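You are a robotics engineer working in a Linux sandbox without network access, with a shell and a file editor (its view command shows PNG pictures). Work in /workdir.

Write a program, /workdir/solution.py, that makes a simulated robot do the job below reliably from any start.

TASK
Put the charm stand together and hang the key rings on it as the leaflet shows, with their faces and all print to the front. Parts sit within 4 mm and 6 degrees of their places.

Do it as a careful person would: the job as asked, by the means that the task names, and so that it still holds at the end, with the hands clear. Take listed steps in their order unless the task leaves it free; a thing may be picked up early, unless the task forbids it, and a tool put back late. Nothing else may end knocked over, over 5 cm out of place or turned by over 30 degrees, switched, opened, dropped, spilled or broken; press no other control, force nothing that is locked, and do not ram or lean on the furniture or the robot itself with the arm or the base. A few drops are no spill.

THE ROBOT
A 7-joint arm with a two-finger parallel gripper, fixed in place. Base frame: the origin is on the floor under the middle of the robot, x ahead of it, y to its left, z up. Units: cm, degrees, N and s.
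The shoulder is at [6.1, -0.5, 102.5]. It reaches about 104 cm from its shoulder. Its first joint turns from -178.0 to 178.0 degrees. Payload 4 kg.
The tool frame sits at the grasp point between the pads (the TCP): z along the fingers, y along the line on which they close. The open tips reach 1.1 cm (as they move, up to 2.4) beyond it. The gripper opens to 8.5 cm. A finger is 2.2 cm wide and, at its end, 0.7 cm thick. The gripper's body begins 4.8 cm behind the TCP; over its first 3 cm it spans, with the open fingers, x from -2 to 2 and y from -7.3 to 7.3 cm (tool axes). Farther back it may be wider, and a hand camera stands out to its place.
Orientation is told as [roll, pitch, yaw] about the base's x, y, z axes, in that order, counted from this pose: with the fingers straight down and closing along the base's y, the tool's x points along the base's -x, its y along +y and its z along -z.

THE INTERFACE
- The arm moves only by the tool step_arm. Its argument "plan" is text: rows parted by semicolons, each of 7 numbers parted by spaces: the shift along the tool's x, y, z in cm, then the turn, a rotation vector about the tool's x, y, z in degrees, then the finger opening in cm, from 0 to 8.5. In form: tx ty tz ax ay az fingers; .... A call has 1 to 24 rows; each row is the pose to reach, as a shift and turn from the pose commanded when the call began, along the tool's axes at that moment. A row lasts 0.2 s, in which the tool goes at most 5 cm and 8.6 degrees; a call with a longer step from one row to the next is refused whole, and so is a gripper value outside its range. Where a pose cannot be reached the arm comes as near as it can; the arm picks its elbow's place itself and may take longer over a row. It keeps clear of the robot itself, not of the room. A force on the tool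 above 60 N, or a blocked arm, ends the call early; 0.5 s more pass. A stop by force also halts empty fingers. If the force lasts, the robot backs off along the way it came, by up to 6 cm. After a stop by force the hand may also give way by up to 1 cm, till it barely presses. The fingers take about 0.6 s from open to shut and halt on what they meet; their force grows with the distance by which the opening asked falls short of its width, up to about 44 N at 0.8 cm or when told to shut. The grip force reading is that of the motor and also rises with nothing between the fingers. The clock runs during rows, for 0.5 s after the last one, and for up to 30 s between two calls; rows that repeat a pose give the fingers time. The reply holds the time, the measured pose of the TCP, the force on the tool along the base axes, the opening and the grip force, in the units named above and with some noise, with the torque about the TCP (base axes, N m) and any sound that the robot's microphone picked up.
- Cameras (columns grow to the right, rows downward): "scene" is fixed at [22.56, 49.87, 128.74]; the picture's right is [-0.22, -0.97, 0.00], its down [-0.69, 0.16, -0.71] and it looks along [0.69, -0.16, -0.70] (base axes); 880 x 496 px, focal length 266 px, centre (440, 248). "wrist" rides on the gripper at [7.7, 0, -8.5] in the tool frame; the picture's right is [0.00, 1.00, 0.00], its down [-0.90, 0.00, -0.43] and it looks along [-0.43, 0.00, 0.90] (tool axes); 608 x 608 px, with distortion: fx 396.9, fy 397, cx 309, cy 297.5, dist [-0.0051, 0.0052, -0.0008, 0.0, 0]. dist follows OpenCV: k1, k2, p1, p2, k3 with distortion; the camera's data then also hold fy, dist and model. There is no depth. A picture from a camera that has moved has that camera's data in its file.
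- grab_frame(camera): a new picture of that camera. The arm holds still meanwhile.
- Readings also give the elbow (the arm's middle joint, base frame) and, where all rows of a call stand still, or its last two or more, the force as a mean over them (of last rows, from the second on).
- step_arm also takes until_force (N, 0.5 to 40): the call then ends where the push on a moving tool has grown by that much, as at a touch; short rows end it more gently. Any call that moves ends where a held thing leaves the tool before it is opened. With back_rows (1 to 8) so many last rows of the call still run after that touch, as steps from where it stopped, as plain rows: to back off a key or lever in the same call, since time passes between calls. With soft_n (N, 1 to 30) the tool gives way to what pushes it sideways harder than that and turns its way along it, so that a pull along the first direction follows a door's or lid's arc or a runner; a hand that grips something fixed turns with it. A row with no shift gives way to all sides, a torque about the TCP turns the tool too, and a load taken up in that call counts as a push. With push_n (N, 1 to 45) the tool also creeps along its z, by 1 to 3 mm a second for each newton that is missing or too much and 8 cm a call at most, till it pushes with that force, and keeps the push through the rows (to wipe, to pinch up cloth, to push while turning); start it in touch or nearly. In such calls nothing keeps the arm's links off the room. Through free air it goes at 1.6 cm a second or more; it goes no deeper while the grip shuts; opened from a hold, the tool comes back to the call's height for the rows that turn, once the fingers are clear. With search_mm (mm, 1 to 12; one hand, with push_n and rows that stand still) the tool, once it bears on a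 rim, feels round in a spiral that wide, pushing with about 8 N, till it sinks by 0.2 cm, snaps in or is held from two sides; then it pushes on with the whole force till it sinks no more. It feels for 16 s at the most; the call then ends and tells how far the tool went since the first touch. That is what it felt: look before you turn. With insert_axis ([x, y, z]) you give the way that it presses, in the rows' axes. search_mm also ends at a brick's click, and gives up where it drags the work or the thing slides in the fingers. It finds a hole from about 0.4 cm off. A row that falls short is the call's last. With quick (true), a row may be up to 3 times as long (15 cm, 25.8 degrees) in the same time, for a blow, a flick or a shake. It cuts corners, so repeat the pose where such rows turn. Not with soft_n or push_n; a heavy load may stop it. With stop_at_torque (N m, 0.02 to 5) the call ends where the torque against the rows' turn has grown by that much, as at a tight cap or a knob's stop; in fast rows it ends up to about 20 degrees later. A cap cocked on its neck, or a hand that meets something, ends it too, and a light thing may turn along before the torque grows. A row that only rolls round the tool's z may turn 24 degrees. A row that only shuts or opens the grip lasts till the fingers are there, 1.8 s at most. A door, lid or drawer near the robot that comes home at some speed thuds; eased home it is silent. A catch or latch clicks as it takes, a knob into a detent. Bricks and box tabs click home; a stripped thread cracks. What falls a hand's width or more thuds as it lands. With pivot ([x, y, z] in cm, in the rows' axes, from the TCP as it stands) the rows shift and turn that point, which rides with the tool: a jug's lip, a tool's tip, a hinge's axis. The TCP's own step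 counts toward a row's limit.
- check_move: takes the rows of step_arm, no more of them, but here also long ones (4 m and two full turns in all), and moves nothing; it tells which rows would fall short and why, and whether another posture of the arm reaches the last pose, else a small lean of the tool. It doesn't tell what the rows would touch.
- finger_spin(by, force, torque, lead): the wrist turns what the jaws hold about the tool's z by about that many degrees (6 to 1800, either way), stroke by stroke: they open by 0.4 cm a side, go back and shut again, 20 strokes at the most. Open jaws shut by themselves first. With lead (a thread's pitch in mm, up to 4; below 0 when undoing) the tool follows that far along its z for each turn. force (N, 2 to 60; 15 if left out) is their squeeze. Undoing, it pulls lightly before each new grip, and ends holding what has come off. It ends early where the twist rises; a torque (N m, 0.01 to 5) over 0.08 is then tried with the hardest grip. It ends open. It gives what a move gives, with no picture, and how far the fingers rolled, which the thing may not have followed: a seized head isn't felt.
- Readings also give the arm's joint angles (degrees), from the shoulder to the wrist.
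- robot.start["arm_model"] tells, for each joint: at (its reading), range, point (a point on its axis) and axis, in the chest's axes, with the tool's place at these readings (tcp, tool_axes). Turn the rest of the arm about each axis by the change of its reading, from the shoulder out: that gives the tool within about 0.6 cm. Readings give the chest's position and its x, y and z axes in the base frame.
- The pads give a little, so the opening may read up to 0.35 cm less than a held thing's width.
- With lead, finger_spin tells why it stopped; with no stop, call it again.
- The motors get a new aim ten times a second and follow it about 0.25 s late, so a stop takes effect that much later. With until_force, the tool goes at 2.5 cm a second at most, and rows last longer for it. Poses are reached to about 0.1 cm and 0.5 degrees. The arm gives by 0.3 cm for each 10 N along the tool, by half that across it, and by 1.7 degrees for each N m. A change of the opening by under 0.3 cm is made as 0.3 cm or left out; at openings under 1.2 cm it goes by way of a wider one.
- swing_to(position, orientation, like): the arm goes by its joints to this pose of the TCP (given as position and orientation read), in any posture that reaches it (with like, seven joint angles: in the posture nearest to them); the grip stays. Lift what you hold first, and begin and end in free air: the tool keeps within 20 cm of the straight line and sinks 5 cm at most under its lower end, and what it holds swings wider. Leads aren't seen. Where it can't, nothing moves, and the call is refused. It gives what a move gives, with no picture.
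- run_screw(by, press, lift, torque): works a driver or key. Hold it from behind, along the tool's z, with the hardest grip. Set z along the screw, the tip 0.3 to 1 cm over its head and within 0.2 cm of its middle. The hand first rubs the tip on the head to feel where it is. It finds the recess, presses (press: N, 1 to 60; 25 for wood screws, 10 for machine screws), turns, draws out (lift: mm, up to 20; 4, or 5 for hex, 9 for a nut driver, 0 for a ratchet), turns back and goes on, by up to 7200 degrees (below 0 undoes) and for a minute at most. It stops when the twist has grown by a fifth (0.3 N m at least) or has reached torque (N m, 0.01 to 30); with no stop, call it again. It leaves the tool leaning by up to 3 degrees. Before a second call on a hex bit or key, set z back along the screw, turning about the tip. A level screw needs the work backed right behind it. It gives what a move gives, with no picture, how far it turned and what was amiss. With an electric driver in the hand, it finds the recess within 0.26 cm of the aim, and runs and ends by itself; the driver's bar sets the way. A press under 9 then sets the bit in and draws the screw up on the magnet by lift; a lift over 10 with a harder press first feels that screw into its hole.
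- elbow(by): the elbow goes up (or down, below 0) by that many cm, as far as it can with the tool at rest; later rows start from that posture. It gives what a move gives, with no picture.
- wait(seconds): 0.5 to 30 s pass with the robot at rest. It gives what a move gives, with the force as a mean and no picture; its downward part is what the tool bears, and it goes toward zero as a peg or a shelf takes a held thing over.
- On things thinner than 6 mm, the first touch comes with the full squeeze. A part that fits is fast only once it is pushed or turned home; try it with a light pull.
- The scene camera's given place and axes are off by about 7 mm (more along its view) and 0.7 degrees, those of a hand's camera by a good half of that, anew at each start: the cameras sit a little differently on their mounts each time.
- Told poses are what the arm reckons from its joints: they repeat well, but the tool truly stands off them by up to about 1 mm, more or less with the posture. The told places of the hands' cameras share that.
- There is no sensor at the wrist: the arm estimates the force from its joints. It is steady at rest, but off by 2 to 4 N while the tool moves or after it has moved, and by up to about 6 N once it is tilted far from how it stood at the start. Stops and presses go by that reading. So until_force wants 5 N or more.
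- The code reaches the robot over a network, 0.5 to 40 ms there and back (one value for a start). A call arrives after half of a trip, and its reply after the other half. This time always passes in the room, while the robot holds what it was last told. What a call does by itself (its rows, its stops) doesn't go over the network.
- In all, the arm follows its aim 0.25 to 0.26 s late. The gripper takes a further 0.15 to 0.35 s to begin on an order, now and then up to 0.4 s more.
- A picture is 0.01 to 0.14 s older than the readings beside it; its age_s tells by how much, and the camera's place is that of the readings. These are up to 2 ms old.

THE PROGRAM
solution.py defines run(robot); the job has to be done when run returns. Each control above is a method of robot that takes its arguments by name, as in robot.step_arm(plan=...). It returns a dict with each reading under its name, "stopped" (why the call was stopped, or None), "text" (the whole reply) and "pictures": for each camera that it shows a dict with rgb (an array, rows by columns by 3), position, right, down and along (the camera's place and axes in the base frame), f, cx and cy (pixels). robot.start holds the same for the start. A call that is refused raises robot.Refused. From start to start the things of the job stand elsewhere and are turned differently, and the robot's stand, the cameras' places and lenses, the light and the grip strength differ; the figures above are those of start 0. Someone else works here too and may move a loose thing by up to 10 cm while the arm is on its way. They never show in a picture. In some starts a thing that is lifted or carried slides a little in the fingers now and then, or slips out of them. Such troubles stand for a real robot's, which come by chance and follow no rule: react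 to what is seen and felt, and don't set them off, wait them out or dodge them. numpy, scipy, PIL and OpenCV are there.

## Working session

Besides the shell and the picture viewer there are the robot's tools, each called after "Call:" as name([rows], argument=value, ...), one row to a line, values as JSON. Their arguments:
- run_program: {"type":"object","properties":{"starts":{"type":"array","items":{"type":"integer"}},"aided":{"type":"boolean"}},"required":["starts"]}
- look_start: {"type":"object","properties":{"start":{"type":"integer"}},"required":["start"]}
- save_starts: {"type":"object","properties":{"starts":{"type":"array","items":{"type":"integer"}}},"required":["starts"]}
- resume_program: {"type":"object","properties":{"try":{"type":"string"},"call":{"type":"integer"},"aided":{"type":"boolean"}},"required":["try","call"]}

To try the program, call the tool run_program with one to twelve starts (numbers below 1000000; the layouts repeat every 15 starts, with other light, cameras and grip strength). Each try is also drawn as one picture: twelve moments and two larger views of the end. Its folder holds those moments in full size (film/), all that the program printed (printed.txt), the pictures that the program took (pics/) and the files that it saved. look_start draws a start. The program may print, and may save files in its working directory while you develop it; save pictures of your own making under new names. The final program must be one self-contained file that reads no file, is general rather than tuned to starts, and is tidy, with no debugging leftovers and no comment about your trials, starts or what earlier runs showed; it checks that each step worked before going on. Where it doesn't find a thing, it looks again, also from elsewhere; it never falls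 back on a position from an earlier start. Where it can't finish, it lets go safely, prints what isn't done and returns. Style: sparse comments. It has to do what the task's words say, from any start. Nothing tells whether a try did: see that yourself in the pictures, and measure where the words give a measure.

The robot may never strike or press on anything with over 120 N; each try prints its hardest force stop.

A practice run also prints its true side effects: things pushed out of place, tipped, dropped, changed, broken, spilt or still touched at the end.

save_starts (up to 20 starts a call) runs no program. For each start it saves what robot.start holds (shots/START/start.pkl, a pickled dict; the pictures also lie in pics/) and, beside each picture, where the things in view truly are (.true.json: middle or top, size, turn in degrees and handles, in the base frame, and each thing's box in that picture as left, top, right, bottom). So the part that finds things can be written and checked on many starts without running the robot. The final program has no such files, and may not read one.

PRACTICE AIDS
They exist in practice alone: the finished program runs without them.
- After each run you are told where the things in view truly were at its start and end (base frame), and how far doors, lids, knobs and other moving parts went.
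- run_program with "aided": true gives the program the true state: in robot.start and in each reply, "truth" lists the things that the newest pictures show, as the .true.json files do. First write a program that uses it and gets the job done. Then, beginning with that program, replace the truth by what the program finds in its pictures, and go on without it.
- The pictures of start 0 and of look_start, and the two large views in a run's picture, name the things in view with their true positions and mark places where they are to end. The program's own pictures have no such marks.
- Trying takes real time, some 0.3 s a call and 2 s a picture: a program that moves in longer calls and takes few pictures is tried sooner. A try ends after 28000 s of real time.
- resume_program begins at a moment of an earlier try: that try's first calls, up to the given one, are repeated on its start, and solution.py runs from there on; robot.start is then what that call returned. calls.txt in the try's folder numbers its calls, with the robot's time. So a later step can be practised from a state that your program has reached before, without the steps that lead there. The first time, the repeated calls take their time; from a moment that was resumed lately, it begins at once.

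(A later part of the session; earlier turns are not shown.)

```bash
cd /workdir && cat dev/src/e3_drag.py dev/src/f_job.py
```

```text
# ---------------------------------------------------------------- sliding the base round
# One finger goes into a slot, the other outside the base's end.

WALL, WALL_OPENING, WALL_DEPTH = 1.82, 2.5, 0.55
WALL_GRASPS = [pinch((end * (13.5 - WALL / 2), 2.5, BASE_TOP), azimuth, 10, WALL, WALL_DEPTH)
               for end in (-1, 1) for azimuth in (90, -90)]


class Slides:
    """The cheapest ways to slide the base to each place (yaw, x, y) of a grid round where it is."""

    def __init__(self, base, solids):
        self.solids, self.maps, self.middle = solids, {}, base[:2, 3]
        span = np.arange(-15.0, 15.1)
        self.places = np.stack(np.meshgrid(yaw_of(base) + np.arange(0, 360, 5), base[0, 3] + span, base[1, 3] + span,
                                           indexing='ij'), -1)
        feet = [carry(T, boxes[:, 0] + boxes[:, 1] * (x, y, -1)) for T, boxes in [*solids, (base, BASE.boxes)]
                for x in (-1, 1) for y in (-1, 1)]
        self.fence = ConvexHull(np.concatenate(feet)[:, :2]).equations
        self.room = self.base_room(self.places)
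        self.start = (0, len(span) // 2, len(span) // 2)
        self.least = min(0.7, self.room[self.start] - 0.05)
        toll = np.array([self.toll(self.places, grasp, self.room) for grasp in WALL_GRASPS])
        node = np.arange(toll.size).reshape(toll.shape)
        links = [(node, np.roll(node, 1, 1), 1.3)] + [(node, np.roll(node, k, 0), 0) for k in (1, 2)]
        links += [(node[:, :, 1:], node[:, :, :-1], 1), (node[..., 1:], node[..., :-1], 1),
                  (node[:, :, 1:, 1:], node[:, :, :-1, :-1], 1.4), (node[:, :, 1:, :-1], node[:, :, :-1, 1:], 1.4)]
        edges = []
        for a, b, length in links:
            both = toll.flat[a.ravel()] + toll.flat[b.ravel()]
            cost = both * length / 2 if length else both + 30
            edges.append(np.c_[a.ravel(), b.ravel(), cost][np.isfinite(cost)])
        a, b, cost = np.concatenate(edges).T
        graph = sparse.csr_matrix((cost, (a.astype(int), b.astype(int))), (toll.size, toll.size))
        cost, self.before, _ = dijkstra(graph, False, node[(slice(None), *self.start)], True, min_only=True)
        self.costs = cost.reshape(toll.shape)

    @staticmethod
    def spot(places, p):
        """Where a point of the base comes to, as x + iy."""
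        return places[..., 1] + 1j * places[..., 2] + np.exp(1j * np.radians(places[..., 0])) * (p[0] + 1j * p[1])

    def distance(self, places, p):
        level = round(p[2])
        if level not in self.maps:
            grid = self.middle + np.moveaxis(np.mgrid[-45:45:0.4, -45:45:0.4], 0, -1)
            P = np.dstack([grid, np.full(grid.shape[:2], TABLE + level)])
            self.maps[level] = np.min([box_distance(P, T, boxes) for T, boxes in self.solids], 0)
            if level <= 1:
                inside = -(grid @ self.fence[:, :2].T + self.fence[:, 2]).max(2)
                self.maps[level] = np.minimum(self.maps[level], inside + 4)
        at = (self.spot(places, p) - self.middle @ (1, 1j) + 45.2 + 45.2j) / 0.4
        return self.maps[level][at.real.astype(int).clip(0, 224), at.imag.astype(int).clip(0, 224)]

    def base_room(self, places):
        rim = [(x, y, 1) for x in np.linspace(-13.5, 13.5, 19) for y in (-8.5, 8.5)]
        rim += [(x, y, 1) for x in (-13.5, 13.5) for y in np.linspace(-7, 7, 10)]
        return np.min([self.distance(places, p) for p in rim], 0)

    def toll(self, places, grasp, room):
        """The cost of a centimetre there with that grasp; infinite where it can't be."""
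        balls = [(0, y, z, r) for z, side, r in ((0.5, 1.8, 1.2), (-3, 3.5, 1.8), (-6.5, 5, 2.1)) for y in (-side, side)]
        balls += [(0, 0, -z, 4) for z in (10, 14, 18, 22)] + [(8.2, 0, -9.6, 2), (-4.9, 0, -10, 2), (5.7, 0, -15, 5)]
        hand = np.min([self.distance(places, carry(grasp, b[:3])) - b[3] for b in balls], 0)
        wrist = self.spot(places, carry(grasp, -WRIST_BACK * Z)) - SHOULDER[:2] @ (1, 1j)
        facing = self.spot(places * (1, 0, 0), grasp[:3, 0])
        free = (room > self.least) & (hand > 0.6) & (np.abs(wrist) < REACH[1] - 1)
        free &= np.abs(np.angle(facing / wrist, deg=True)) < 140
        return np.where(free, 1 + (2 / np.maximum(np.minimum(room, hand), 0.4)) ** 2, np.inf)

    def goals(self, count):
        """Grid indices of places with the front half to the robot, from where the top can be reached."""
        radial = self.spot(self.places, (0, 0)) - SHOULDER[:2] @ (1, 1j)
        skew = wrap(self.places[..., 0] + 90 - np.angle(radial, deg=True))
        top = self.spot(self.places, (-22, 6.6)) - SHOULDER[:2] @ (1, 1j)
        cost = 0.15 * self.costs.min(0) + ((skew - 38) / 6) ** 2 + np.maximum(np.abs(top) - 62, 0) ** 2
        cost += 8 * np.maximum(2.5 - self.room, 0) + np.maximum(58 - np.abs(radial), 0) ** 2
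        for _ in range(count):
            best = np.unravel_index(cost.argmin(), cost.shape)
            if np.isfinite(cost[best]):
                yield best
                d = self.places - self.places[best]
                cost[np.hypot(norm(d[..., 1:]), wrap(d[..., 0]) / 3) < 3.5] = np.inf

    def frame(self, index):
        yaw, x, y = self.places[index]
        return flat(x, y, yaw)

    def legs(self, goal):
        """For each grasp on the way to the goal: that grasp and the base's frames."""
        nodes = [np.ravel_multi_index((self.costs[(slice(None), *goal)].argmin(), *goal), self.costs.shape)]
        while self.before[nodes[0]] >= 0:
            nodes.insert(0, self.before[nodes[0]])
        legs = []
        for mode, cells in itertools.groupby(zip(*np.unravel_index(nodes, self.costs.shape)), lambda cell: cell[0]):
            path = np.array([self.places[cell[1:]] for cell in cells])
            path[:, 0] = np.unwrap(path[:, 0], period=360)
            for _ in range(3):
                path[1:-1] = (path[:-2] + 2 * path[1:-1] + path[2:]) / 4
            if len(path) > 1:
                legs.append((WALL_GRASPS[mode], [flat(x, y, yaw) for yaw, x, y in path]))
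        return legs


# ---------------------------------------------------------------- the job

LOOKOUTS = [(55, 42, 124, 35), (30, 36, 122, 25), (30, 60, 126, 42), (8, 62, 126, 42), (0, 45, 122, 32)]
NUDGES = steps_grid(x=np.arange(-1.5, 1.6, 0.25), y=np.arange(-1.5, 1.6, 0.25), c=np.arange(-4, 4.1))
SLIPS = steps_grid(x=(-0.1, 0, 0.1), z=np.arange(-4, 0.6, 0.1), b=np.arange(-10, 10.1))
CHARM_COLOURS = ('orange', 'yellow', 'green', 'blue')


def lookout(azimuth, radius, height, tilt):
    return aim_eye(SHOULDER * (1, 1, 0) + heading(azimuth) * radius + Z * height, azimuth, tilt)


class Job:
    def __init__(self, robot):
        self.arm, self.world = Arm(robot), World()
        add = self.world.add
        self.base = add('base', BASE)
        self.panel_block, self.board_block = add('panel holder', PANEL_BLOCK), add('rail holder', BOARD_BLOCK)
        self.tag_block, self.rack = add('tag holder', TAG_BLOCK), add('key ring holder', RACK)
        self.panels = [add('side panel', PANEL, T, self.panel_block) for T in PANEL_SEATS]
        self.boards = [add(name, shape, T, self.board_block) for name, shape, T in
                       zip(('rail', 'rail', 'header'), (RAIL, RAIL, HEADER), BOARD_SEATS)]
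        self.tag = add('price tag', TAG, TAG_SEAT, self.tag_block)
        self.dishes = [add(colour + ' dish', DISH, colour=colour) for colour in ('pink', 'green')]
        self.charms = [add('key ring', CAT, shift(x, y, 0.4), self.rack) for x, y in RACK_SLOTS]
        self.leaflet = add('leaflet', LEAFLET)
        self.pots = [add('pot', POT, colour=colour) for colour in ('red', 'teal')]
        self.load = None

    # ---- seeing

    def find(self, root, plan):
        shape, rest, yaws, where = self.world.whole(root), flat(0, 0, 0), range(0, 360, 3), 1.0
        if root is self.leaflet:
            rest, yaws, where = LEAFLET_REST, range(-120, 0, 2), norm(plan.grid - SHOULDER[:2]) > 72
        elif root.colour:
            tint = plan.mean(TABLE + root.shape.P[0, 2], lambda v, uv: v.sample(uv, tinted(v, root.colour, 0.3)))
            P = np.dstack([plan.grid, np.full(tint.shape, TABLE + 2)])
            others = self.world.solids([root])
            yaws, where = [0], (cv2.blur(tint, (11, 11)) > 0.4) & (distances(others, P, 0) > 1)
        guesses = plan.guesses(shape, rest, yaws, 6, where)
        if root in (self.rack, self.tag_block):
            guesses = [T for T in both_ways(guesses) if T[:3, 1] @ (T[:3, 3] - SHOULDER) > 0]
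        if root is self.leaflet:
            guesses = [T @ shift(x) for T in guesses for x in (-3, 0, 3)]
        return best_fit(plan.views, shape, guesses, 0.5)

    def sort_charms(self, views):
        """Two key rings of each colour, told by the order of their hues."""
        hues = []
        for charm in self.charms:
            P = carry(charm.T, list(itertools.product((-1.4, -1.1, -0.8, 0.8, 1.1, 1.4), (-0.2, 0, 0.2), (2, 2.4, 2.8))))
            colours = np.concatenate([v.sample(uv)[v.open_at(uv)] for v, uv in [(v, v.project(P)) for v in views]])
            hue, strength, _ = cv2.cvtColor(colours[None] / 255, cv2.COLOR_RGB2HSV)[0].T
            hues.append(np.median((hue[strength >= np.median(strength)] + 30) % 360))
        for rank, i in enumerate(np.argsort(hues)):
            self.charms[i].colour = CHARM_COLOURS[rank // 2]
            self.charms[i].name = self.charms[i].colour + ' key ring'
            self.charms[i].shape = BEAR if self.charms[i].colour in ('yellow', 'blue') else CAT
        print('hues', np.round(hues), [c.colour for c in self.charms])

    def survey(self):
        arm = self.arm
        arm.move(raised(arm.T, 116))
        home = lookout(bearing(arm.T[:3, 3]), 45, 128, 30)
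        arm.swing(home, arm.chain.posture(home, 0))
        views = []
        for spot in LOOKOUTS:
            arm.move(lookout(*spot), rest=4)
            views.append(arm.picture())
        arm.mount, arm.lens = calibrate(views)
        plan = Plan(views)
        for thing in self.world.things:
            if thing.parent is None:
                thing.local = self.find(thing, plan)
                print(thing.name, None if thing.local is None else (thing.T[:3, 3].round(2), round(yaw_of(thing.T), 1)))
        self.sort_charms(views)
        arm.picture()

    def look(self, root, view=None):
        """Updates where a thing stands, with all that it carries."""
        view = view or self.arm.picture()
        others = self.world.solids(self.world.family(root))
        T, fit = hunt(view, self.world.whole(root), root.T, (0.7, 0.7, 0.1, 0.1, 0.1, 2), NUDGES, others, enough=0.58)
        print('look', root.name, gap(root.T, T).round(2), round(fit.share, 2), fit.seen)
        if fit.share < 0.5:
            raise Trouble('lost ' + root.name)
        root.local = T
        return view

    def look_at_load(self, view):
        """Finds how the load sits in the fingers: it can slide and turn between the pads, mostly downwards."""
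        part = self.load
        pads = view.tool @ shift(z=tip_reach(view.width) - 1)
        across = np.cross(pads[:3, 1], Z) / norm(np.cross(pads[:3, 1], Z))
        axes = frame(pads[:3, 3], np.c_[across, pads[:3, 1], np.cross(across, pads[:3, 1])])
        T, fit = hunt(view, part.shape, view.tool @ self.held, (0.08, 0.03, 0.2, 0.2, 1.5, 0.2), SLIPS, axes=axes)
        d = gap(axes, T @ inv(view.tool @ self.held) @ axes)
        print('load', d.round(2), round(fit.share, 2), fit.seen, round(self.arm.width, 2))
        if fit.share < 0.55 or abs(self.arm.width - self.wide) > 0.5:
            raise Trouble('dropped')
        part.local = inv(view.tool) @ T
        if norm(d[:3]) > 0.3 or abs(d[4]) > 2.5:
            print('SLID')
            self.held = part.local

    # ---- planning

    def steps(self):
        """The leaflet's steps: the parts that may be used, and the place."""
        steps = [(self.panels, place) for place in PANEL_PLACES]
        steps += [([self.boards[i]], place) for i, place in zip((1, 0, 2), BOARD_PLACES)]
        steps += [([dish], DISH_PLACES[dish.colour]) for dish in self.dishes] + [([self.tag], TAG_PLACE)]
        return steps + [([c for c in self.charms if c.colour == colour], place) for colour, place in CHARM_PLACES]

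    def best_way(self, parts, place):
        best = -np.inf, None, None
        for part in parts:
            if part.parent is not self.base:
                solids = self.world.solids([part])
                for way in sorted(ways(part.shape, place), key=lambda way: way.cost):
                    if best[0] < 1.5 / (1 + way.cost):
                        merit = way.merit(part.shape, part.T, self.base.T, solids)
                        best = max(best, (merit, part, way), key=lambda option: option[0])
        return best

    def prospects(self, base):
        """The merit of each step if the base stood there."""
        saved = [(t, t.parent, t.local) for t in self.world.things]
        self.base.local, merits = base, []
        for parts, place in self.steps():
            value, part, way = self.best_way(parts, place)
            part.parent, part.local = self.base, place
            merits.append(value)
        for thing, parent, local in saved:
            thing.parent, thing.local = parent, local
        return np.array(merits)

    # ---- moving

    def route(self, start, goal, load=None, grasp=None):
        balls = hand_balls(max(self.arm.width, self.arm.grip))
        if load is not None:
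            P = carry(load.local if grasp is None else inv(grasp), load.shape.outline)
            balls = np.r_[balls, np.c_[P, 0 * P[:, 0]]]
        return route(self.world.solids([load]), balls, start, goal)

    def travel(self, goal):
        if not self.arm.move(*self.route(self.arm.T, goal, self.load), rest=3):
            raise Trouble('the arm was stopped on its way')

    def ease(self, q, waypoints):
        """1 if the arm can follow the waypoints from that posture well off its limits and the things; less if not."""
        chain = self.arm.chain
        angles, joints = chain.follow(q, path_poses(waypoints, 3))
        limits = np.minimum(angles - chain.range[:, 0], chain.range[:, 1] - angles)[:, [0, 1, 2, 4, 5, 6]].min()
        forearm = np.array([joints[:, 3] * t + joints[:, 5] * (1 - t) for t in np.linspace(0, 1, 8)])
        room = distances(self.world.solids(), forearm, 5.5).min()
        return min(1, limits / 15, room / 3, (joints[:, 3, 2].min() - 95) / 12)

    def limber(self, waypoints):
        """Changes the arm's posture if the waypoints ahead ask for it."""
        arm = self.arm
        now = self.ease(arm.q, [arm.T, *self.route(arm.T, waypoints[0]), *waypoints])
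        if now < 1:
            home = lookout(bearing(arm.T[:3, 3]), 45, 128, 30)
            path = [home, *self.route(home, waypoints[0]), *waypoints]
            postures = [arm.chain.posture(home, side) for side in (0, 0.6, -0.6, 1, -1, 1.3, -1.3)]
            eases = [self.ease(q, path) for q in postures]
            print('ease', round(now, 2), np.round(eases, 2))
            if max(eases) > now + 0.1:
                self.travel(home)
                arm.swing(home, postures[np.argmax(eases)])

    # ---- the base

    def turn_base(self):
        """Slides the base round till its front is towards the robot and all its places can be reached."""
        for _ in range(6):
            slides = Slides(self.base.T, self.world.solids([self.base]))
            goals = list(slides.goals(6))
            worth = [np.minimum(self.prospects(slides.frame(goal)), 0.6).sum() - 0.05 * i for i, goal in enumerate(goals)]
            goal = goals[np.argmax(worth)]
            legs = slides.legs(goal)
            print('slide', np.round(worth, 2), [len(p) for _, p in legs])
            if not legs or np.minimum(self.prospects(self.base.T), 0.6).sum() > max(worth) - 0.1:
                return
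            self.slide(*legs[0])

    def slide(self, grasp, path):
        arm, base = self.arm, self.base
        outward = np.sign(grasp[0, 3])
        arm.grip = WALL_OPENING
        hover = shift(z=5) @ grasp
        self.limber([path[0] @ hover] + [T @ grasp for T in path] + [path[-1] @ hover])
        self.travel(base.T @ hover)
        self.look(base)
        entry = shift(outward * ((WALL_OPENING - WALL) / 2 - 0.13)) @ grasp
        arm.move(base.T @ shift(z=WALL_DEPTH + 0.8) @ entry, step=2)
        self.look(base)
        arm.move(base.T @ shift(z=WALL_DEPTH + 0.5) @ entry)
        print('down', arm.move(base.T @ entry, step=0.4, until_force=10), gap(base.T @ entry, arm.T).round(2))
        arm.fingers(0)
        arm.picture()
        print('slid', arm.move(*[T @ grasp for T in path[1:]], step=1.0, angle=3))
        base.local = arm.T @ inv(grasp)
        arm.grip = WALL + 0.4
        arm.fingers(WALL + 0.4)
        arm.move(shift(z=5) @ arm.T, step=1.5)
        self.look(base)

    # ---- the parts

    def take(self, part, way):
        arm = self.arm
        arm.grip = way.opening
        planned = part.T
        self.travel(part.T @ way.standoff)
        self.look(part.root)
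        if norm(gap(planned, part.T)[:3]) > 1:
            raise Trouble('the %s has moved' % part.name)
        standoff, _, take, _ = way.taking(part.T)
        reached = arm.move(standoff, take, step=1.5, until_force=12)
        if reached:
            arm.fingers(0)
        if not reached or abs(arm.width - way.width) > 0.45:
            arm.fingers(way.opening)
            arm.move(standoff, step=1.5)
            raise Trouble('the %s was not gripped' % part.name)
        d = gap(np.eye(4), inv(arm.T) @ part.T @ way.take)
        print('held', d.round(2), arm.width)
        self.home = part.parent, part.local
        part.parent, part.local, self.load = arm, nudge(d * (1, 0, 1, 0, 1, 0)) @ inv(way.grasp), part
        self.held, self.wide, grasp = part.local, arm.width, part.local
        arm.move(shift(z=3.5) @ arm.T, step=1.0, until_force=25)
        self.look_at_load(arm.picture())
        if norm(gap(grasp, part.local)[:3]) > 1.5:
            print('! put back')
            arm.move(take @ inv(way.take) @ shift(z=-0.3) @ inv(part.local), step=0.5, until_force=7, free=False)
            arm.fingers(way.opening)
            part.parent, part.local, self.load = *self.home, None
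            arm.move(arm.T @ shift(z=-STANDOFF), step=1.5)
            raise Trouble('the %s slid in the fingers' % part.name)

    def holding(self, T):
        """The tool's frame that brings the load to T in the base's frame."""
        return self.base.T @ T @ inv(self.load.local)

    def sight(self):
        self.look_at_load(self.look(self.base))

    def lower(self, part, way):
        """Lowers the part into its seat; where it catches, it is rocked about under a light pressure."""
        arm, place = self.arm, way.path[-1]
        arm.move(self.holding(way.path[2]), step=0.7, until_force=8)
        for T in way.path[3:-1] + [shift(z=-0.4) @ place]:
            sways, last = way.sways, np.inf
            while not arm.move(self.holding(T), step=0.4, angle=2, until_force=7, free=False):
                height = gap(self.base.T @ T, part.T)[2]
                print('off', gap(self.base.T @ place, part.T).round(2))
                if gap(self.base.T @ place, part.T)[2] < 0.35:
                    return True
                sways, last = way.sways if height < last - 0.4 else sways[1:], height
                if not sways:
                    return False
                arm.rows([self.holding(shift(z=height - 0.15) @ T @ nudge(d)) for d in sways[0]], free=False)
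        print('off free', gap(self.base.T @ place, part.T).round(2))
        return True

    def hang(self, part, way):
        return all(self.arm.move(self.holding(T), step=0.8, until_force=8) for T in way.path[2:])

    def fit(self, part, way):
        arm = self.arm
        self.travel(self.holding(way.path[0]))
        self.sight()
        for _ in range(4):
            arm.move(self.holding(way.path[1]), step=1.0)
            self.sight()
            if (self.hang if part in self.charms else self.lower)(part, way):
                return
            print('! again')
        raise Trouble('the %s does not go in' % part.name)

    def release(self, part, way):
        arm, place = self.arm, way.path[-1]
        arm.fingers(way.release)
        part.parent, part.local, self.load = self.base, place, None
        arm.move(arm.T @ shift(z=-STANDOFF), step=1.5)
        view = self.look(self.base)
        T, fit = settle([view], part.shape, part.T, (0.3, 0.3, 0.1, 2, 2, 5), others=self.world.solids([part]))
        print('placed', gap(part.T, T).round(2), round(fit.share, 2), fit.seen)

    def do(self, parts, place):
        for _ in range(4):
            try:
                merit, part, way = self.best_way(parts, place)
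                print('STEP', part.name, round(merit, 2), 'tilt', round(np.degrees(np.arccos(-way.grasp[2, 2]))))
                taking, setting = way.taking(part.T), way.setting(self.base.T)
                self.limber([*taking, *self.route(taking[-1], setting[0], part, way.grasp), *setting])
                self.take(part, way)
                self.fit(part, way)
                self.release(part, way)
                return
            except Trouble as trouble:
                print('TROUBLE', trouble)
                if self.load is not None and (str(trouble) == 'dropped' or self.arm.width < self.wide - 0.5):
                    lost, self.load = self.load, None
                    print('! DROP', lost.name, lost.T[:3, 3].round(1))
                    lost.put(lost.T)
                    self.arm.fingers(8.5)
                    self.arm.move(raised(self.arm.T, self.arm.T[2, 3] + 10))
                    self.search(lost)
                    save(self, 'drop')
                    if lost not in self.dishes or lost.local is None:
                        lost.parent, lost.local = self.base, place
                        if lost in self.panels + self.boards:
                            raise
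                        return
                elif self.load is not None:
                    raise
                elif str(trouble).startswith('lost'):
                    self.search(part.root)
        raise Trouble('gave up')

    def search(self, root):
        """Looks for a thing round where it last was."""
        p, root.local, views = root.T[:3, 3], None, []
        self.arm.grip = 8.5
        radius = norm(p[:2] - SHOULDER[:2])
        for side, back in ((0, 14), (-14, 22), (14, 22)):
            self.travel(raised(lookout(bearing(p) + side, min(radius - back, 62), 112, 38 + max(0, radius - 76)), 0))
            views.append(self.arm.picture())
        if root in self.dishes or root.shape in (BASE, RACK, TAG_BLOCK, PANEL_BLOCK, BOARD_BLOCK):
            root.local = self.find(root, Plan(views, p, 32))
        print('! search', root.name, None if root.local is None else root.T[:3, 3].round(1))
```

```bash
cd /workdir && cat dev/build.py dev/devtail.py dev/x7.py dev/ends.py dev/slips.py dev/m1.py
```

```text
import sys,glob,base64
args=sys.argv[1:]
src=''.join(open(f).read() for f in sorted(glob.glob('/workdir/dev/src/*.py'),key=lambda f:f.split('/')[-1].replace('2_','z').replace('3_','zz')))
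if args and args[0]!='final':
    if args[0]!='-': src+='\n'+open(args[0]).read()
    src+='\nSTATE=%r\n'%(base64.b64encode(open(args[1],'rb').read()) if len(args)>1 else None)
    src+=open('/workdir/dev/devtail.py').read()
open('/workdir/solution.py','w').write(src)
compile(src,'s','exec')

# DEV ONLY
import pickle as _pk, time as _tm
class _Log:
    def __init__(s, r):
        if 'arm_model' not in r.start: r.start.update(_pk.loads(_b64.b64decode(STATE))['start'])
        s._r=r; s.start=r.start; s.Refused=r.Refused; s.log=[('start',{},r.start)]
    def __getattr__(s, n):
        f=getattr(s._r,n)
        def g(**k):
            r=f(**k); s.log.append((n,k,r))
            if n!='grab_frame' and n!='check_move':
                ex=[l for l in r['text'].split('\n') if not l.startswith(('mean f','joints allow','time','position','orientation','ft_','width','grasp_f','joint','elbow','chest'))]
                open('calls.log','a').write('  #%d %s%s t=%.0f p=%s w=%.2f F=%s q=%s %s'%(len(s.log)-1,n[:5],''.join(' %s=%s'%(a,b) for a,b in k.items() if a not in('plan','insert_axis','position','orientation','like','pivot')),r['time'],r['position'],r['width'],[round(x) for x in r['ft_force']],[int(a) for a in r['joint angles']] if n=='swing_to' or k.get('plan','').count(';')>9 else '',' | '.join(ex))+'\n')
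            return r
        return g
_run=run
def run(robot):
    global LOG
    LOG=_Log(robot)
    try: _run(LOG)
    finally: _pk.dump(LOG.log,open('log.pkl','wb'))
def print(*a):
    t=' '.join(str(x) for x in a); open('calls.log','a').write(t+'\n')
np.set_printoptions(suppress=True,linewidth=200,legacy='1.25')
import base64 as _b64
def save(job,name):
    th=job.world.things; ix=lambda t: None if t is None else (th.index(t) if t in th else 'arm')
    a=job.arm
    st=dict(things=[(t.name,t.local,ix(t.parent),t.colour) for t in th],arm=(a.mount,a.lens,a.bias,a.cast,a.grip),load=ix(job.load),extra=getattr(job,'extra',None),start={k:v for k,v in LOG.start.items() if k in('arm_model',)})
    _pk.dump(st,open(name+'.pkl','wb')); print('SAVED',name,'at call',len(LOG.log)-1)
def restore(job,st=None):
    st=st or _pk.loads(_b64.b64decode(STATE)); th=job.world.things; a=job.arm
    while len(th)<len(st['things']): job.world.add('pot',POT)
    ob=lambda i: None if i is None else (a if i=='arm' else th[i])
    for t,(n,l,p,c) in zip(th,st['things']): t.name,t.local,t.parent,t.colour=n,l,ob(p),c
    a.mount,a.lens,a.bias,a.cast,a.grip=st['arm']; job.load=ob(st['load']); job.extra=st['extra']
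def run(robot):
    j=Job(robot); j.survey(); j.turn_base()
    try:
        for k,(parts,place) in enumerate(j.steps()):
            save(j,f's{k}'); j.do(parts,place)
    except Trouble as e:
        print('TROUBLE end',e); save(j,'trouble'); robot.grab_frame(camera='scene')
# summary of run folders: python3 dev/ends.py 019
import sys,glob,re
for d in sorted(glob.glob(f'/workdir/runs/{sys.argv[1]}*'),key=lambda s:int(s.split('start')[1])):
    L=open(d+'/calls.log').read().split('\n'); step=''; out=[]; offs=0
    for l in L:
        l=re.sub(' +',' ',l)
        if l.startswith('STEP'): step=l[5:].split()[0]+str(sum(x.startswith('STEP') for x in out)); out.append('STEP'); offs=0
        if l.startswith('off'):
            offs+=1
            if offs in(4,8,12): out.append(f'{step}: {offs} offs {l}')
        if l.startswith(('SLID','TROUBLE','!')) or 'False' in l or 'out of reach' in l or 'thud' in l or 'sound' in l or ('stopped' in l and 'as much' not in l): out.append(f'{step}: {prev if l.startswith(("SLID","TROUBLE")) else ""} {l[:220]}')
        if l.startswith('look'):
            v=[float(x) for x in re.findall(r'-?\d+\.?\d*',l)]
            if abs(v[0])+abs(v[1])>.7 or v[6]<.6: out.append(f'{step}: {l}')
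        if l.startswith('placed'):
            v=[float(x) for x in re.findall(r'-?\d+\.?\d*',l)]
            if max(map(abs,v[:3]))>.33 or max(map(abs,v[3:6]))>4 or v[6]<.6: out.append(f'{step}: {l}')
        prev=l
    print('==',d.split('/')[-1],out.count('STEP'),'steps'); print('\n'.join('   '+x for x in out if x!='STEP'))
# true in-hand slips per carry: python3 dev/slips.py 020
exec(open('/workdir/dev/m1.py').read())
for d in sorted(glob.glob(f'/workdir/runs/{sys.argv[1]}*'),key=lambda s:int(s.split('start')[1])):
    L=pickle.load(open(d+'/log.pkl','rb')); cur=None; out=[]; n=0
    for i,(nm,k,r) in enumerate(L):
        if nm!='step_arm' or not r.get('truth'): continue
        shut=float(k['plan'].split()[-1])<.1; T=tool_frame(r)
        if not shut: cur=None; continue
        if cur is None:
            n+=1; t=min(r['truth'],key=lambda t:norm(np.array(t['centre'])[:2]-T[:2,3])+.1*abs(t['centre'][2]-T[2,3])); cur=[t['name'],carry(inv(T),t['centre']),i,r['time'],T]; continue
        c=[t for t in r['truth'] if t['name']==cur[0]]
        if 'left the tool' in r['text']: out.append(f'#{i} grip{n} {cur[0]} LEFT dt={r["time"]-cur[3]:.1f} dz={T[2,3]-cur[4][2,3]:.1f} dxy={norm(T[:2,3]-cur[4][:2,3]):.1f} '+str([(t['centre'],t['tilt']) for t in c]))
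        if not c: continue
        t=min(c,key=lambda t:norm(carry(T,cur[1])-t['centre'])); e=t['centre']-carry(T,cur[1])
        if norm(e)>.4 and norm(e)<5.5 and 'base' not in cur[0]: out.append(f'#{i} grip{n} {cur[0]} {e.round(1)} tilt {t["tilt"]} dt={r["time"]-cur[3]:.1f} dz={T[2,3]-cur[4][2,3]:.1f} {"uf" if "until_force" in k else ""}'); cur[1]=carry(inv(T),t['centre'])
    print(d.split('/')[-1]); print(''.join('   '+o+'\n' for o in out[:8]),end='')
import sys,pickle,glob,json,time
sys.path.insert(0,'/workdir/dev')
for _f in sorted(glob.glob('/workdir/dev/src/*.py'),key=lambda f:f.split('/')[-1].replace('2_','z').replace('3_','zz')): exec(compile(open(_f).read(),_f,'exec'))
np.set_printoptions(suppress=True,linewidth=200)
from PIL import Image
def load(run,i,mount=None): return View(pickle.load(open(f'/workdir/runs/{run}/v{i}.pkl','rb'))['pictures']['wrist'],np.eye(4),8.5,mount)
def edge_offsets(items,shape,reach=2.5):
    rows={}
    for v,T,others in items:
        i,found,n,w,_=find_edges(v,shape,T,reach,others)
        if not len(i): continue
        f=lambda d:((v.project(carry(T,shape.P[i]+d))-found)*n).sum(1)
        r=f(0); J=np.stack([(f(e*1e-3)-r)*1e3 for e in np.eye(3)],1)
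        for k,e in enumerate(shape.edge[i]): rows.setdefault(e,[]).append((*J[k],r[k],w[k]))
    for e in sorted(rows):
        a=np.array(rows[e]); J,r,w0=a[:,:3],a[:,3],a[:,4]; d=np.zeros(3)
        if w0.sum()<3: continue
        for s in (2,1,.7,.5,.5):
            w=w0/(1+((r+J@d)/s)**2)**2; H=J.T@(J*w[:,None])+np.eye(3)*30; d=-np.linalg.solve(H,J.T@(w*r))
        P=shape.P[shape.edge==e]; sd=np.sqrt(np.diag(np.linalg.inv(H)))
        print(e,'mid',P.mean(0).round(2),'dir',shape.T[shape.edge==e][0].round(1),'->',(P.mean(0)+d).round(3),'sd',sd.round(2),int(w.sum()))
def draw(v,items,scale=2,crop=None,found=False):
    im=cv2.resize(v.rgb,None,fx=scale,fy=scale,interpolation=cv2.INTER_CUBIC)
    for shape,T,*o in items:
        i,fo,n,w,_=find_edges(v,shape,T,2.5,o[0] if o else ())
        uv=v.project(carry(T,shape.P[i]))
        for p,q,ww in zip(uv,fo,w):
            p=(p+.5)*scale-.5
            cv2.circle(im,(int(round(p[0])),int(round(p[1]))),1 if scale>1.4 else 0,(0,255,0) if ww>0 else (255,0,255),-1)
    if crop is not None:
        uv=np.concatenate([v.project(carry(T,s.P)) for s,T,*o in items]); lo=np.clip(uv.min(0)-crop,0,607)*scale; hi=np.clip(uv.max(0)+crop,0,608)*scale
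        im=im[int(lo[1]):int(hi[1]),int(lo[0]):int(hi[0])]
    return im
def tile(ims,out='/workdir/pics/a.png',cols=2):
    h=max(i.shape[0] for i in ims); w=max(i.shape[1] for i in ims)
    ims=[np.pad(i,((0,h-i.shape[0]),(0,w-i.shape[1]),(0,0))) for i in ims]
    while len(ims)%cols: ims.append(ims[0]*0)
    Image.fromarray(np.vstack([np.hstack(ims[i:i+cols]) for i in range(0,len(ims),cols)])).save(out)
def small(v,n,label=None):
    im=cv2.resize(getattr(v,'rgb',v),(n,n),interpolation=cv2.INTER_AREA)
    if label is not None: cv2.putText(im,str(label),(3,15),0,.5,(255,255,0))
    return im
def getlog(run): return pickle.load(open(glob.glob(f'/workdir/runs/{run}*/log.pkl')[0],'rb'))
def logviews(run,mount=None,lens=None):
    L=getlog(run); out={}; last=L[0][2]
    for i,(n,k,r) in enumerate(L):
        if n=='grab_frame' and k['camera']=='wrist':
            v=View(r['pictures']['wrist'],tool_frame(last),last['width'],mount); v.truth=r.get('truth'); out[i]=v
            if lens is not None: v.tool=v.cam@inv(lens); v.remount(mount)
        elif 'position' in r: last=r
    return out
class Dummy:
    def __init__(s,run): s.start=getlog(run)[0][2]
def getjob(run,name):
    j=Job(Dummy(run)); d={}; src=open('/workdir/dev/devtail.py').read(); exec(src[src.index('def restore'):],globals())
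    restore(j,pickle.load(open(glob.glob(f'/workdir/runs/{run}*/{name}.pkl')[0],'rb')))
    return j,logviews(run,j.arm.mount,j.arm.lens)
RUNS={0:'005_start0',1:'005_start1/.',14:'007_start14',**{i:f'006_start{i}' for i in range(2,14)}}
RUNS[1]='005_start1'
def truth(i):
    T={}
    for c in ['scene','wrist']:
        for t in json.load(open(f'/workdir/shots/{i}/pics/000_{c}.true.json'))['things']: T[(t['name'],tuple(t['centre']))]=t
    return list(T.values())
def ortho(v,T,U,W,ur,wr,s=40,O=(0,0,0)):
    u=np.arange(ur[0],ur[1],1/s); w=np.arange(wr[1],wr[0],-1/s)
    uv=v.project(carry(T,np.array(O)+u[None,:,None]*U+w[:,None,None]*W)).astype(np.float32)
    im=cv2.remap(v.rgb,uv[...,0],uv[...,1],cv2.INTER_CUBIC).copy()
    for a in np.arange(np.ceil(ur[0]),ur[1],1):
        for b in np.arange(np.ceil(wr[0]),wr[1],1):
            cv2.circle(im,(int(round((a-ur[0])*s)),int(round((wr[1]-b)*s))),1,(0,255,255),-1)
        cv2.putText(im,'%g'%a,(int((a-ur[0])*s)-5,im.shape[0]-3),0,.35,(0,255,0))
    for b in np.arange(np.ceil(wr[0]),wr[1],1): cv2.putText(im,'%g'%b,(0,int((wr[1]-b)*s)+4),0,.35,(0,255,0))
    return im
def layout(i):
    j=Job(Dummy(RUNS[i]))
    for t,l in zip(j.world.things,pickle.load(open(f'/workdir/dev/world{i}.pkl','rb'))): t.local=l
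    for c,k in zip(j.charms,'orange orange green green yellow blue yellow blue'.split()): c.colour=k
    return j
def closest(j,part,balls,poses):
    best=(9,)
    for t in j.world.things:
        if t is part or not t.known: continue
        for k,T in enumerate(poses):
            d=box_distance(carry(T,balls[:,:3]),t.T,t.shape.boxes)-balls[:,3]; i=d.argmin()
            if d[i]<best[0]: best=(d[i].round(2),t.name,k,balls[i].round(1).tolist())
    return best
def why(j,part,way):
    tk,st=way_poses(way,part.T,j.base.T)
    return 'reach %.1f %.1f'%(min(map(reach_margin,tk)),min(map(reach_margin,st))),closest(j,part,hand_balls(way.opening)[PAD_BALLS:],tk),closest(j,part,hand_balls(way.width+.4)[PAD_BALLS:],st),closest(j,part,hand_balls(way.opening)[:PAD_BALLS],tk)[:2],closest(j,part,hand_balls(way.width+.4)[:PAD_BALLS],st)[:2]
tilt_of=lambda T: round(np.degrees(np.arccos(-T[2,2])))
def track(run,lo=0,hi=9999):
    L=getlog(run); C=tool_frame(L[0][2])
    for i,(n,k,r) in enumerate(L[1:],1):
        if 'position' not in r: continue
        T=tool_frame(r)
        if n=='step_arm':
            rows=np.array([list(map(float,x.split())) for x in k['plan'].split(';')]); C=C@nudge(rows[-1][:6])
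            d=gap(C,T)
            if lo<=i<=hi: print(i,len(rows),(C[:3,:3]@d[:3]).round(2),(C[:3,:3]@d[3:]).round(2),np.round(r['joint angles']).astype(int),r['stopped'] or '')
        if n!='step_arm' or r['stopped'] or 'push_n' in k or 'reach' in r['text']: C=T

def draw2(v,items,s=1):
    im=cv2.resize(v.rgb,None,fx=s,fy=s,interpolation=cv2.INTER_AREA if s<1 else cv2.INTER_CUBIC)
    for shape,T,*o in items:
        i,fo,n,w,_=find_edges(v,shape,T,2.5,o[0] if o else ()); uv=v.project(carry(T,shape.P[i])); m=np.abs(((uv-fo)*n).sum(1))
        for p,ww,mm in zip(uv,w,m): cv2.circle(im,tuple(np.rint((p+.5)*s-.5).astype(int).tolist()),1 if s>.9 else 0,(0,255,0) if ww>0 and mm<1.5 else (255,0,0) if ww>0 else (255,0,255),-1)
    return im
```

```bash
cd /workdir && ls runs/020_start3 runs/020_start3/film | head -60; grep -v '^  #' runs/020_start3/calls.log | cut -c1-170 | head -130
```

```text
runs/020_start3:
calls.log
calls.txt
drop.pkl
film
film.png
log.pkl
pics
printed.txt
s0.pkl
s1.pkl
s2.pkl
s3.pkl
s4.pkl
s5.pkl
s6.pkl
s7.pkl
s8.pkl
s9.pkl
solution.py

runs/020_start3/film:
00_0s.png
01_23s.png
02_76s.png
03_112s.png
04_149s.png
05_175s.png
06_222s.png
07_263s.png
08_311s.png
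09_368s.png
10_432s.png
11_501s.png
base (array([56.78, 32.18, 73.88]), 161.9)
panel holder (array([79.02, 14.61, 73.91]), -43.4)
rail holder (array([30.63, 47.73, 73.93]), 41.4)
tag holder (array([68.26,  2.85, 73.83]), -17.3)
key ring holder (array([45.  , 12.76, 73.92]), -55.4)
pink dish (array([58.65, -5.29, 74.  ]), -0.0)
green dish (array([76.2 , -4.46, 73.92]), -0.0)
leaflet (array([89.66, 28.87, 74.43]), -29.7)
pot (array([85.29, -8.84, 73.98]), 0.0)
pot (array([ 78.93, -15.21,  74.  ]), 0.0)
hues [ 54.  55. 138. 139.  68. 244.  69. 242.] ['orange', 'orange', 'green', 'green', 'yellow', 'blue', 'yellow', 'blue']
slide [7.34 7.29 7.24 7.19 7.14 7.09] [26, 26]
look base [ 0.07  0.04  0.06  0.04 -0.   -0.07] 1.0 221
look base [ 0.02 -0.02 -0.03  0.02  0.02 -0.01] 0.98 147
down True [ 0.02 -0.   -0.12  0.32  0.11 -0.07]
slid True
look base [ 0.05 -0.05 -0.18  0.07 -0.02  0.16] 1.0 221
slide [7.34 7.29 7.24 7.19 7.14 7.09] [26]
ease -7.1 [ 1.    1.    1.   -2.17  1.   -2.44  1.  ]
look base [-0.12 -0.   -0.02  0.03 -0.    0.01] 0.99 152
look base [ 0.01 -0.01  0.08  0.01  0.02  0.  ] 0.95 114
down True [ 0.03  0.05 -0.08 -0.06  0.16 -0.17]
slid True
look base [ 0.1   0.4  -0.07  0.01 -0.    1.05] 1.0 148
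slide [7.34 7.29 7.24 7.19 7.14 7.09] [2]
SAVED s0 at call 42
STEP side panel 1.5 tilt 50
ease -0.68 [0.51 0.38 1.   0.64 1.   0.43 1.  ]
look panel holder [-0.04 -0.    0.02 -0.05 -0.07 -0.03] 0.92 567
held [-0.06  0.05 -0.03 -0.06  0.01  0.07] 0.87
load [ 0.01 -0.   -0.02  0.02 -0.33 -0.07] 0.96 107 0.87
look base [ 0.02 -0.04 -0.05 -0.02  0.01 -0.1 ] 0.99 100
load [-0.01 -0.01 -0.03  0.04 -0.31 -0.  ] 0.94 107 0.87
look base [-0.02 -0.03 -0.   -0.   -0.    0.03] 0.99 73
load [-0.   -0.   -0.02  0.05 -0.28  0.01] 0.97 107 0.87
off [ 0.01  0.02 -0.01  0.02 -0.08  0.09]
look base [ 0.04  0.04 -0.03 -0.08  0.12 -0.03] 0.97 346
placed [-0.01  0.01  0.07  0.16  0.06 -0.  ] 1.0 199
SAVED s1 at call 62
STEP side panel 1.5 tilt 50
look panel holder [-0.02 -0.01 -0.02  0.02  0.03  0.25] 0.97 323
held [ 0.02  0.05  0.04 -0.2  -0.08  0.05] 0.87
load [ 0.04 -0.01 -0.12  0.12 -0.58 -0.01] 0.98 111 0.87
look base [-0.03 -0.03  0.03  0.01  0.02  0.03] 0.99 104
load [ 0.02 -0.01 -0.1   0.13 -0.27  0.  ] 0.98 108 0.87
look base [-0.01 -0.01 -0.   -0.    0.   -0.01] 0.99 76
load [ 0.02 -0.01 -0.08  0.13 -0.25 -0.01] 0.96 108 0.87
off free [ 0.    0.01 -0.09 -0.02 -0.02  0.12]
look base [ 0.03  0.01 -0.01 -0.03  0.09  0.06] 1.0 354
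placed [ 0.02  0.    0.04  0.12 -0.06 -0.05] 1.0 197
SAVED s2 at call 80
STEP rail 0.31 tilt 10
ease 0.44 [0.64 0.6  0.41 0.3  0.48 0.11 0.33]
look rail holder [ 0.04  0.01  0.04  0.06 -0.04  0.03] 0.99 544
held [ 0.03 -0.11 -0.03  0.16 -0.11 -0.  ] 0.87
load [ 0.    0.01 -0.19 -0.01 -0.81  0.07] 0.99 80 0.87
look base [ 0.1   0.09 -0.04 -0.11  0.04 -0.08] 0.94 544
load [-0.   -0.   -0.15  0.   -0.83  0.06] 0.99 79 0.87
look base [-0.01  0.    0.01 -0.02  0.01 -0.02] 0.94 469
load [-0.   -0.   -0.15  0.   -0.79  0.04] 0.97 79 0.87
off [ 0.05 -0.    0.24  0.08 -0.07  0.18]
look base [-0.   -0.01  0.01  0.09  0.05  0.12] 0.94 814
placed [-0.   -0.    0.06 -0.03 -0.78  0.06] 0.99 205
SAVED s3 at call 98
STEP rail 1.43 tilt 26
look rail holder [-0.07 -0.04  0.03 -0.02 -0.01 -0.01] 0.99 277
held [-0.01  0.04  0.04 -0.1  -0.31  0.23] 0.87
load [ 0.   -0.   -0.18  0.   -1.16 -0.2 ] 0.99 90 0.87
look base [ 0.05 -0.01 -0.02  0.   -0.06 -0.02] 0.93 741
load [-0.   -0.   -0.25  0.   -0.61 -0.04] 0.97 90 0.87
look base [-0.04  0.   -0.    0.01  0.01 -0.03] 0.95 683
load [-0.   -0.01 -0.26  0.   -0.6  -0.04] 0.99 90 0.87
off [ 0.02  0.03  0.26  0.01 -0.07 -0.02]
look base [ 0.   -0.03  0.03 -0.1  -0.01 -0.  ] 0.96 1076
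placed [-0.03  0.01  0.03  0.06 -0.27  0.03] 1.0 201
SAVED s4 at call 113
STEP header 1.43 tilt 26
look rail holder [-0.01 -0.01 -0.05 -0.    0.    0.01] 0.99 184
held [ 0.02  0.04 -0.03 -0.14 -0.1   0.02] 0.87
load [-0.   -0.01 -0.02  0.01 -0.03 -0.03] 0.99 82 0.87
look base [-0.01  0.02  0.02  0.06 -0.02  0.04] 0.95 933
load [-0.    0.    0.02 -0.   -0.56  0.04] 0.99 82 0.87
look base [-0.02 -0.01  0.    0.08  0.01  0.04] 0.95 838
load [-0.   -0.    0.05  0.   -0.57  0.02] 0.99 82 0.87
off free [-0.01  0.04  0.09  0.2   0.04  0.01]
look base [ 0.03  0.02 -0.02 -0.06  0.01  0.02] 0.95 1288
placed [-0.01 -0.01  0.02 -0.11 -0.09  0.06] 0.99 184
SAVED s5 at call 128
STEP pink dish 1.34 tilt 35
look pink dish [-0.02  0.05  0.05  0.   -0.   -0.  ] 0.97 122
held [ 0.04 -0.02  0.04 -0.17 -0.12  0.01] 5.07
load [-0.   -0.   -0.07 -0.   -0.14  0.  ] 0.97 105 5.07
TROUBLE the arm was stopped on its way
! DROP pink dish [59.2  9.3 79. ]
! search pink dish [59.6  3.1 74. ]
SAVED drop at call 143
STEP pink dish 1.32 tilt 35
look pink dish [ 0.02  0.02  0.06 -0.   -0.   -0.  ] 0.99 122
held [ 0.01  0.07 -0.01 -0.11  0.09  0.1 ] 5.17
load [-0.09 -0.   -0.06 -0.   -0.06  0.  ] 0.99 106 5.17
look base [-0.11 -0.02 -0.   -0.05 -0.05 -0.06] 0.9 552
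load [-0.09 -0.01 -0.07 -0.    0.1   0.  ] 0.98 106 5.17
look base [ 0.01  0.    0.02 -0.07 -0.14 -0.  ] 0.87 312
load [-0.09 -0.01 -0.05 -0.   -0.02  0.  ] 0.98 106 5.17
off [ 0.04  0.01  0.04  0.02 -0.22  0.09]
look base [ 0.01  0.   -0.02 -0.01  0.05 -0.12] 0.88 679
placed [ 0.03  0.02  0.12 -0.18 -1.12  0.01] 0.99 122
SAVED s6 at call 158
STEP green dish 1.29 tilt 35
look green dish [-0.06  0.02  0.1   0.   -0.   -0.  ] 0.99 122
held [ 0.03  0.02  0.02 -0.25 -0.12 -0.11] 5.11
load [ 0.03 -0.01  0.01 -0.   -0.15  0.  ] 0.99 104 5.11
look base [-0.03 -0.03  0.03  0.08  0.04 -0.01] 0.9 425
load [ 0.03 -0.01  0.   -0.    0.12  0.  ] 0.99 104 5.11
look base [ 0.01 -0.02 -0.02 -0.    0.04  0.1 ] 0.91 277
load [ 0.03 -0.01  0.01 -0.   -0.19  0.  ] 0.99 104 5.11
off [ 0.08  0.05  0.02  0.25 -0.4   0.09]
look base [ 0.    0.04  0.05  0.04  0.09 -0.15] 0.82 610
placed [ 0.08  0.04  0.05 -0.04 -0.42 -0.  ] 0.98 122
SAVED s7 at call 173
STEP price tag 1.5 tilt 40
ease 0.72 [1.   1.   1.   1.   0.91 1.   0.52]
look tag holder [-0.05  0.05  0.   -0.06 -0.   -0.1 ] 0.96 194
held [ 0.    0.07 -0.05 -0.18  0.24 -0.13] 5.0
load [-0.02  0.   -0.1   0.   -0.51  0.03] 0.99 85 5.0
look base [-0.02 -0.02 -0.03  0.06 -0.16  0.07] 0.82 821
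load [-0.02  0.   -0.09  0.01 -0.46  0.04] 0.99 85 5.0
look base [-0.02  0.02  0.01  0.07 -0.06 -0.02] 0.79 582
load [-0.02  0.   -0.08  0.01 -0.6   0.02] 0.99 85 5.0
off free [-0.02 -0.   -0.21 -0.06  0.09  0.05]
```

```bash
cd /workdir && awk '/SAVED s8/{f=1} f' runs/020_start3/calls.log | cut -c1-260 | head -80; cat runs/020_start3/printed.txt | tail -20
```

```text
SAVED s8 at call 190
STEP orange key ring -0.16 tilt 20
ease -0.05 [ 1.    1.    1.   -2.29  1.    1.    1.  ]
  #191 step_ t=436 p=[44.19, 18.62, 116.81] w=5.93 F=[2, -1, -2] q=[0, -6, -22, 96, -5, 58, 5] 
  #192 swing t=438 p=[44.18, 18.66, 116.8] w=5.93 F=[1, -1, -2] q=[20, -6, -4, 97, -1, 58, 1] 
  #193 step_ t=442 p=[36.54, 18.06, 84.13] w=4.81 F=[0, 0, -1] q=[24, 18, -4, 139, -5, 2, 11] 
look key ring holder [-0.08 -0.02  0.01  0.03 -0.   -0.  ] 0.74 1400
  #195 step_ until_force=12 t=445 p=[36.38, 18.09, 78.08] w=4.81 F=[0, -1, 0] q= 
  #196 step_ t=447 p=[36.39, 18.09, 78.09] w=3.76 F=[0, -1, 0] q= 
held [ 0.04 -0.11  0.02  0.12  0.38  0.02] 3.76
  #197 step_ until_force=25 t=449 p=[36.47, 18.01, 81.6] w=3.76 F=[1, 0, -3] q= 
load [-0.02 -0.01 -0.08  0.03  0.41  0.03] 0.8 188 3.76
  #199 step_ t=453 p=[45.88, 28.18, 87.06] w=3.72 F=[0, 1, -2] q=[-17, 40, -50, 118, 11, 10, 43] 
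look base [ 0.   -0.02 -0.15 -0.18  0.13  0.13] 0.87 851
load [-0.09  0.01 -0.07  0.01  0.42  0.03] 0.83 188 3.72
  #201 step_ t=455 p=[46.67, 31.36, 85.96] w=3.72 F=[1, 1, -1] q= 
look base [-0.01 -0.03 -0.    0.02  0.06  0.  ] 0.93 618
load [-0.09  0.   -0.07 -0.02  0.55 -0.02] 0.9 186 3.72
  #203 step_ until_force=8 t=457 p=[47.22, 33.42, 85.98] w=3.72 F=[0, -2, -3] q= 
  #204 step_ until_force=8 t=459 p=[47.16, 33.63, 85.22] w=3.72 F=[1, 1, 2] q= 
  #205 step_ t=460 p=[47.14, 33.55, 85.09] w=4.12 F=[0, 0, -2] q= 
  #206 step_ t=463 p=[46.02, 29.67, 90.74] w=4.12 F=[1, 2, -3] q= 
look base [ 0.01 -0.02  0.07 -0.19 -0.04 -0.1 ] 0.82 1136
placed [-0.1   0.28 -0.06  2.81 -0.44  0.2 ] 0.53 153
SAVED s9 at call 207
STEP green key ring 0.65 tilt 36
  #208 step_ t=466 p=[46.67, 2.68, 83.97] w=4.81 F=[1, 1, -2] q=[-50, 37, -45, 137, 9, -10, 41] 
look key ring holder [ 0.04  0.01 -0.02  0.09 -0.02 -0.06] 0.76 1563
  #210 step_ until_force=12 t=470 p=[46.63, 2.68, 77.98] w=4.81 F=[2, -2, 0] q= 
  #211 step_ t=472 p=[46.64, 2.67, 77.99] w=3.76 F=[2, -2, 0] q= 
held [-0.01  0.   -0.03 -0.01  0.08 -0.01] 3.76
  #212 step_ until_force=25 t=474 p=[46.68, 2.68, 81.48] w=3.76 F=[1, 0, -4] q= 
load [-0.02  0.    0.02 -0.   -0.42  0.  ] 0.94 230 3.76
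  #214 step_ t=478 p=[50.46, 26.03, 87.09] w=3.76 F=[0, -1, -3] q=[-22, 45, -53, 111, 14, 16, 47] 
look base [-0.03  0.03 -0.    0.11  0.01  0.07] 0.76 1027
load [-0.04 -0.    0.06  0.    0.67  0.03] 0.97 227 3.76
  #216 step_ t=480 p=[51.34, 29.24, 85.99] w=3.76 F=[1, 0, -1] q= 
look base [ 0.03 -0.02 -0.03 -0.14 -0.08 -0.03] 0.75 923
load [-0.07 -0.   -2.87 -0.    0.7  -0.  ] 0.98 244 3.76
SLID
  #218 step_ until_force=8 t=483 p=[51.79, 31.16, 88.88] w=3.76 F=[-1, -3, -4] q= 
  #219 step_ until_force=8 t=485 p=[51.74, 31.23, 88.25] w=3.76 F=[0, -3, 0] q= 
  #220 step_ t=487 p=[51.76, 31.23, 88.23] w=4.12 F=[1, 1, -2] q= 
  #221 step_ t=489 p=[50.72, 27.5, 93.77] w=4.12 F=[0, 2, -2] q= 
look base [-0.26  1.45  0.46 -0.24 -0.   -3.29] 0.32 1730
TROUBLE lost base
  #223 step_ t=496 p=[42.57, 25.21, 100.56] w=8.51 F=[2, -1, -3] q=[-2, 2, -37, 126, 5, 13, -4] 
  #225 step_ t=499 p=[40.16, 12.79, 100.55] w=8.51 F=[2, 1, -2] q= 
  #227 step_ t=501 p=[30.2, 27.33, 100.57] w=8.51 F=[2, -1, -2] q= 
! search base None
  File "solution.py", line 1557, in run
    try: _run(LOG)
         ~~~~^^^^^
  File "solution.py", line 1532, in run
    save(j,f's{k}'); j.do(parts,place)
                     ~~~~^^^^^^^^^^^^^
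  File "solution.py", line 1487, in do
    merit, part, way = self.best_way(parts, place)
                       ~~~~~~~~~~~~~^^^^^^^^^^^^^^
  File "solution.py", line 1313, in best_way
    merit = way.merit(part.shape, part.T, self.base.T, solids)
  File "solution.py", line 1020, in merit
    taking, setting = self.taking(start), self.setting(base)
                                          ~~~~~~~~~~~~^^^^^^
  File "solution.py", line 1015, in setting
    placed = [base @ T @ self.grasp for T in self.path]
              ~~~~~^~~
ValueError: matmul: Input operand 0 does not have enough dimensions (has 0, gufunc core with signature (n?,k),(k,m?)->(n?,m?) requires 1)
```

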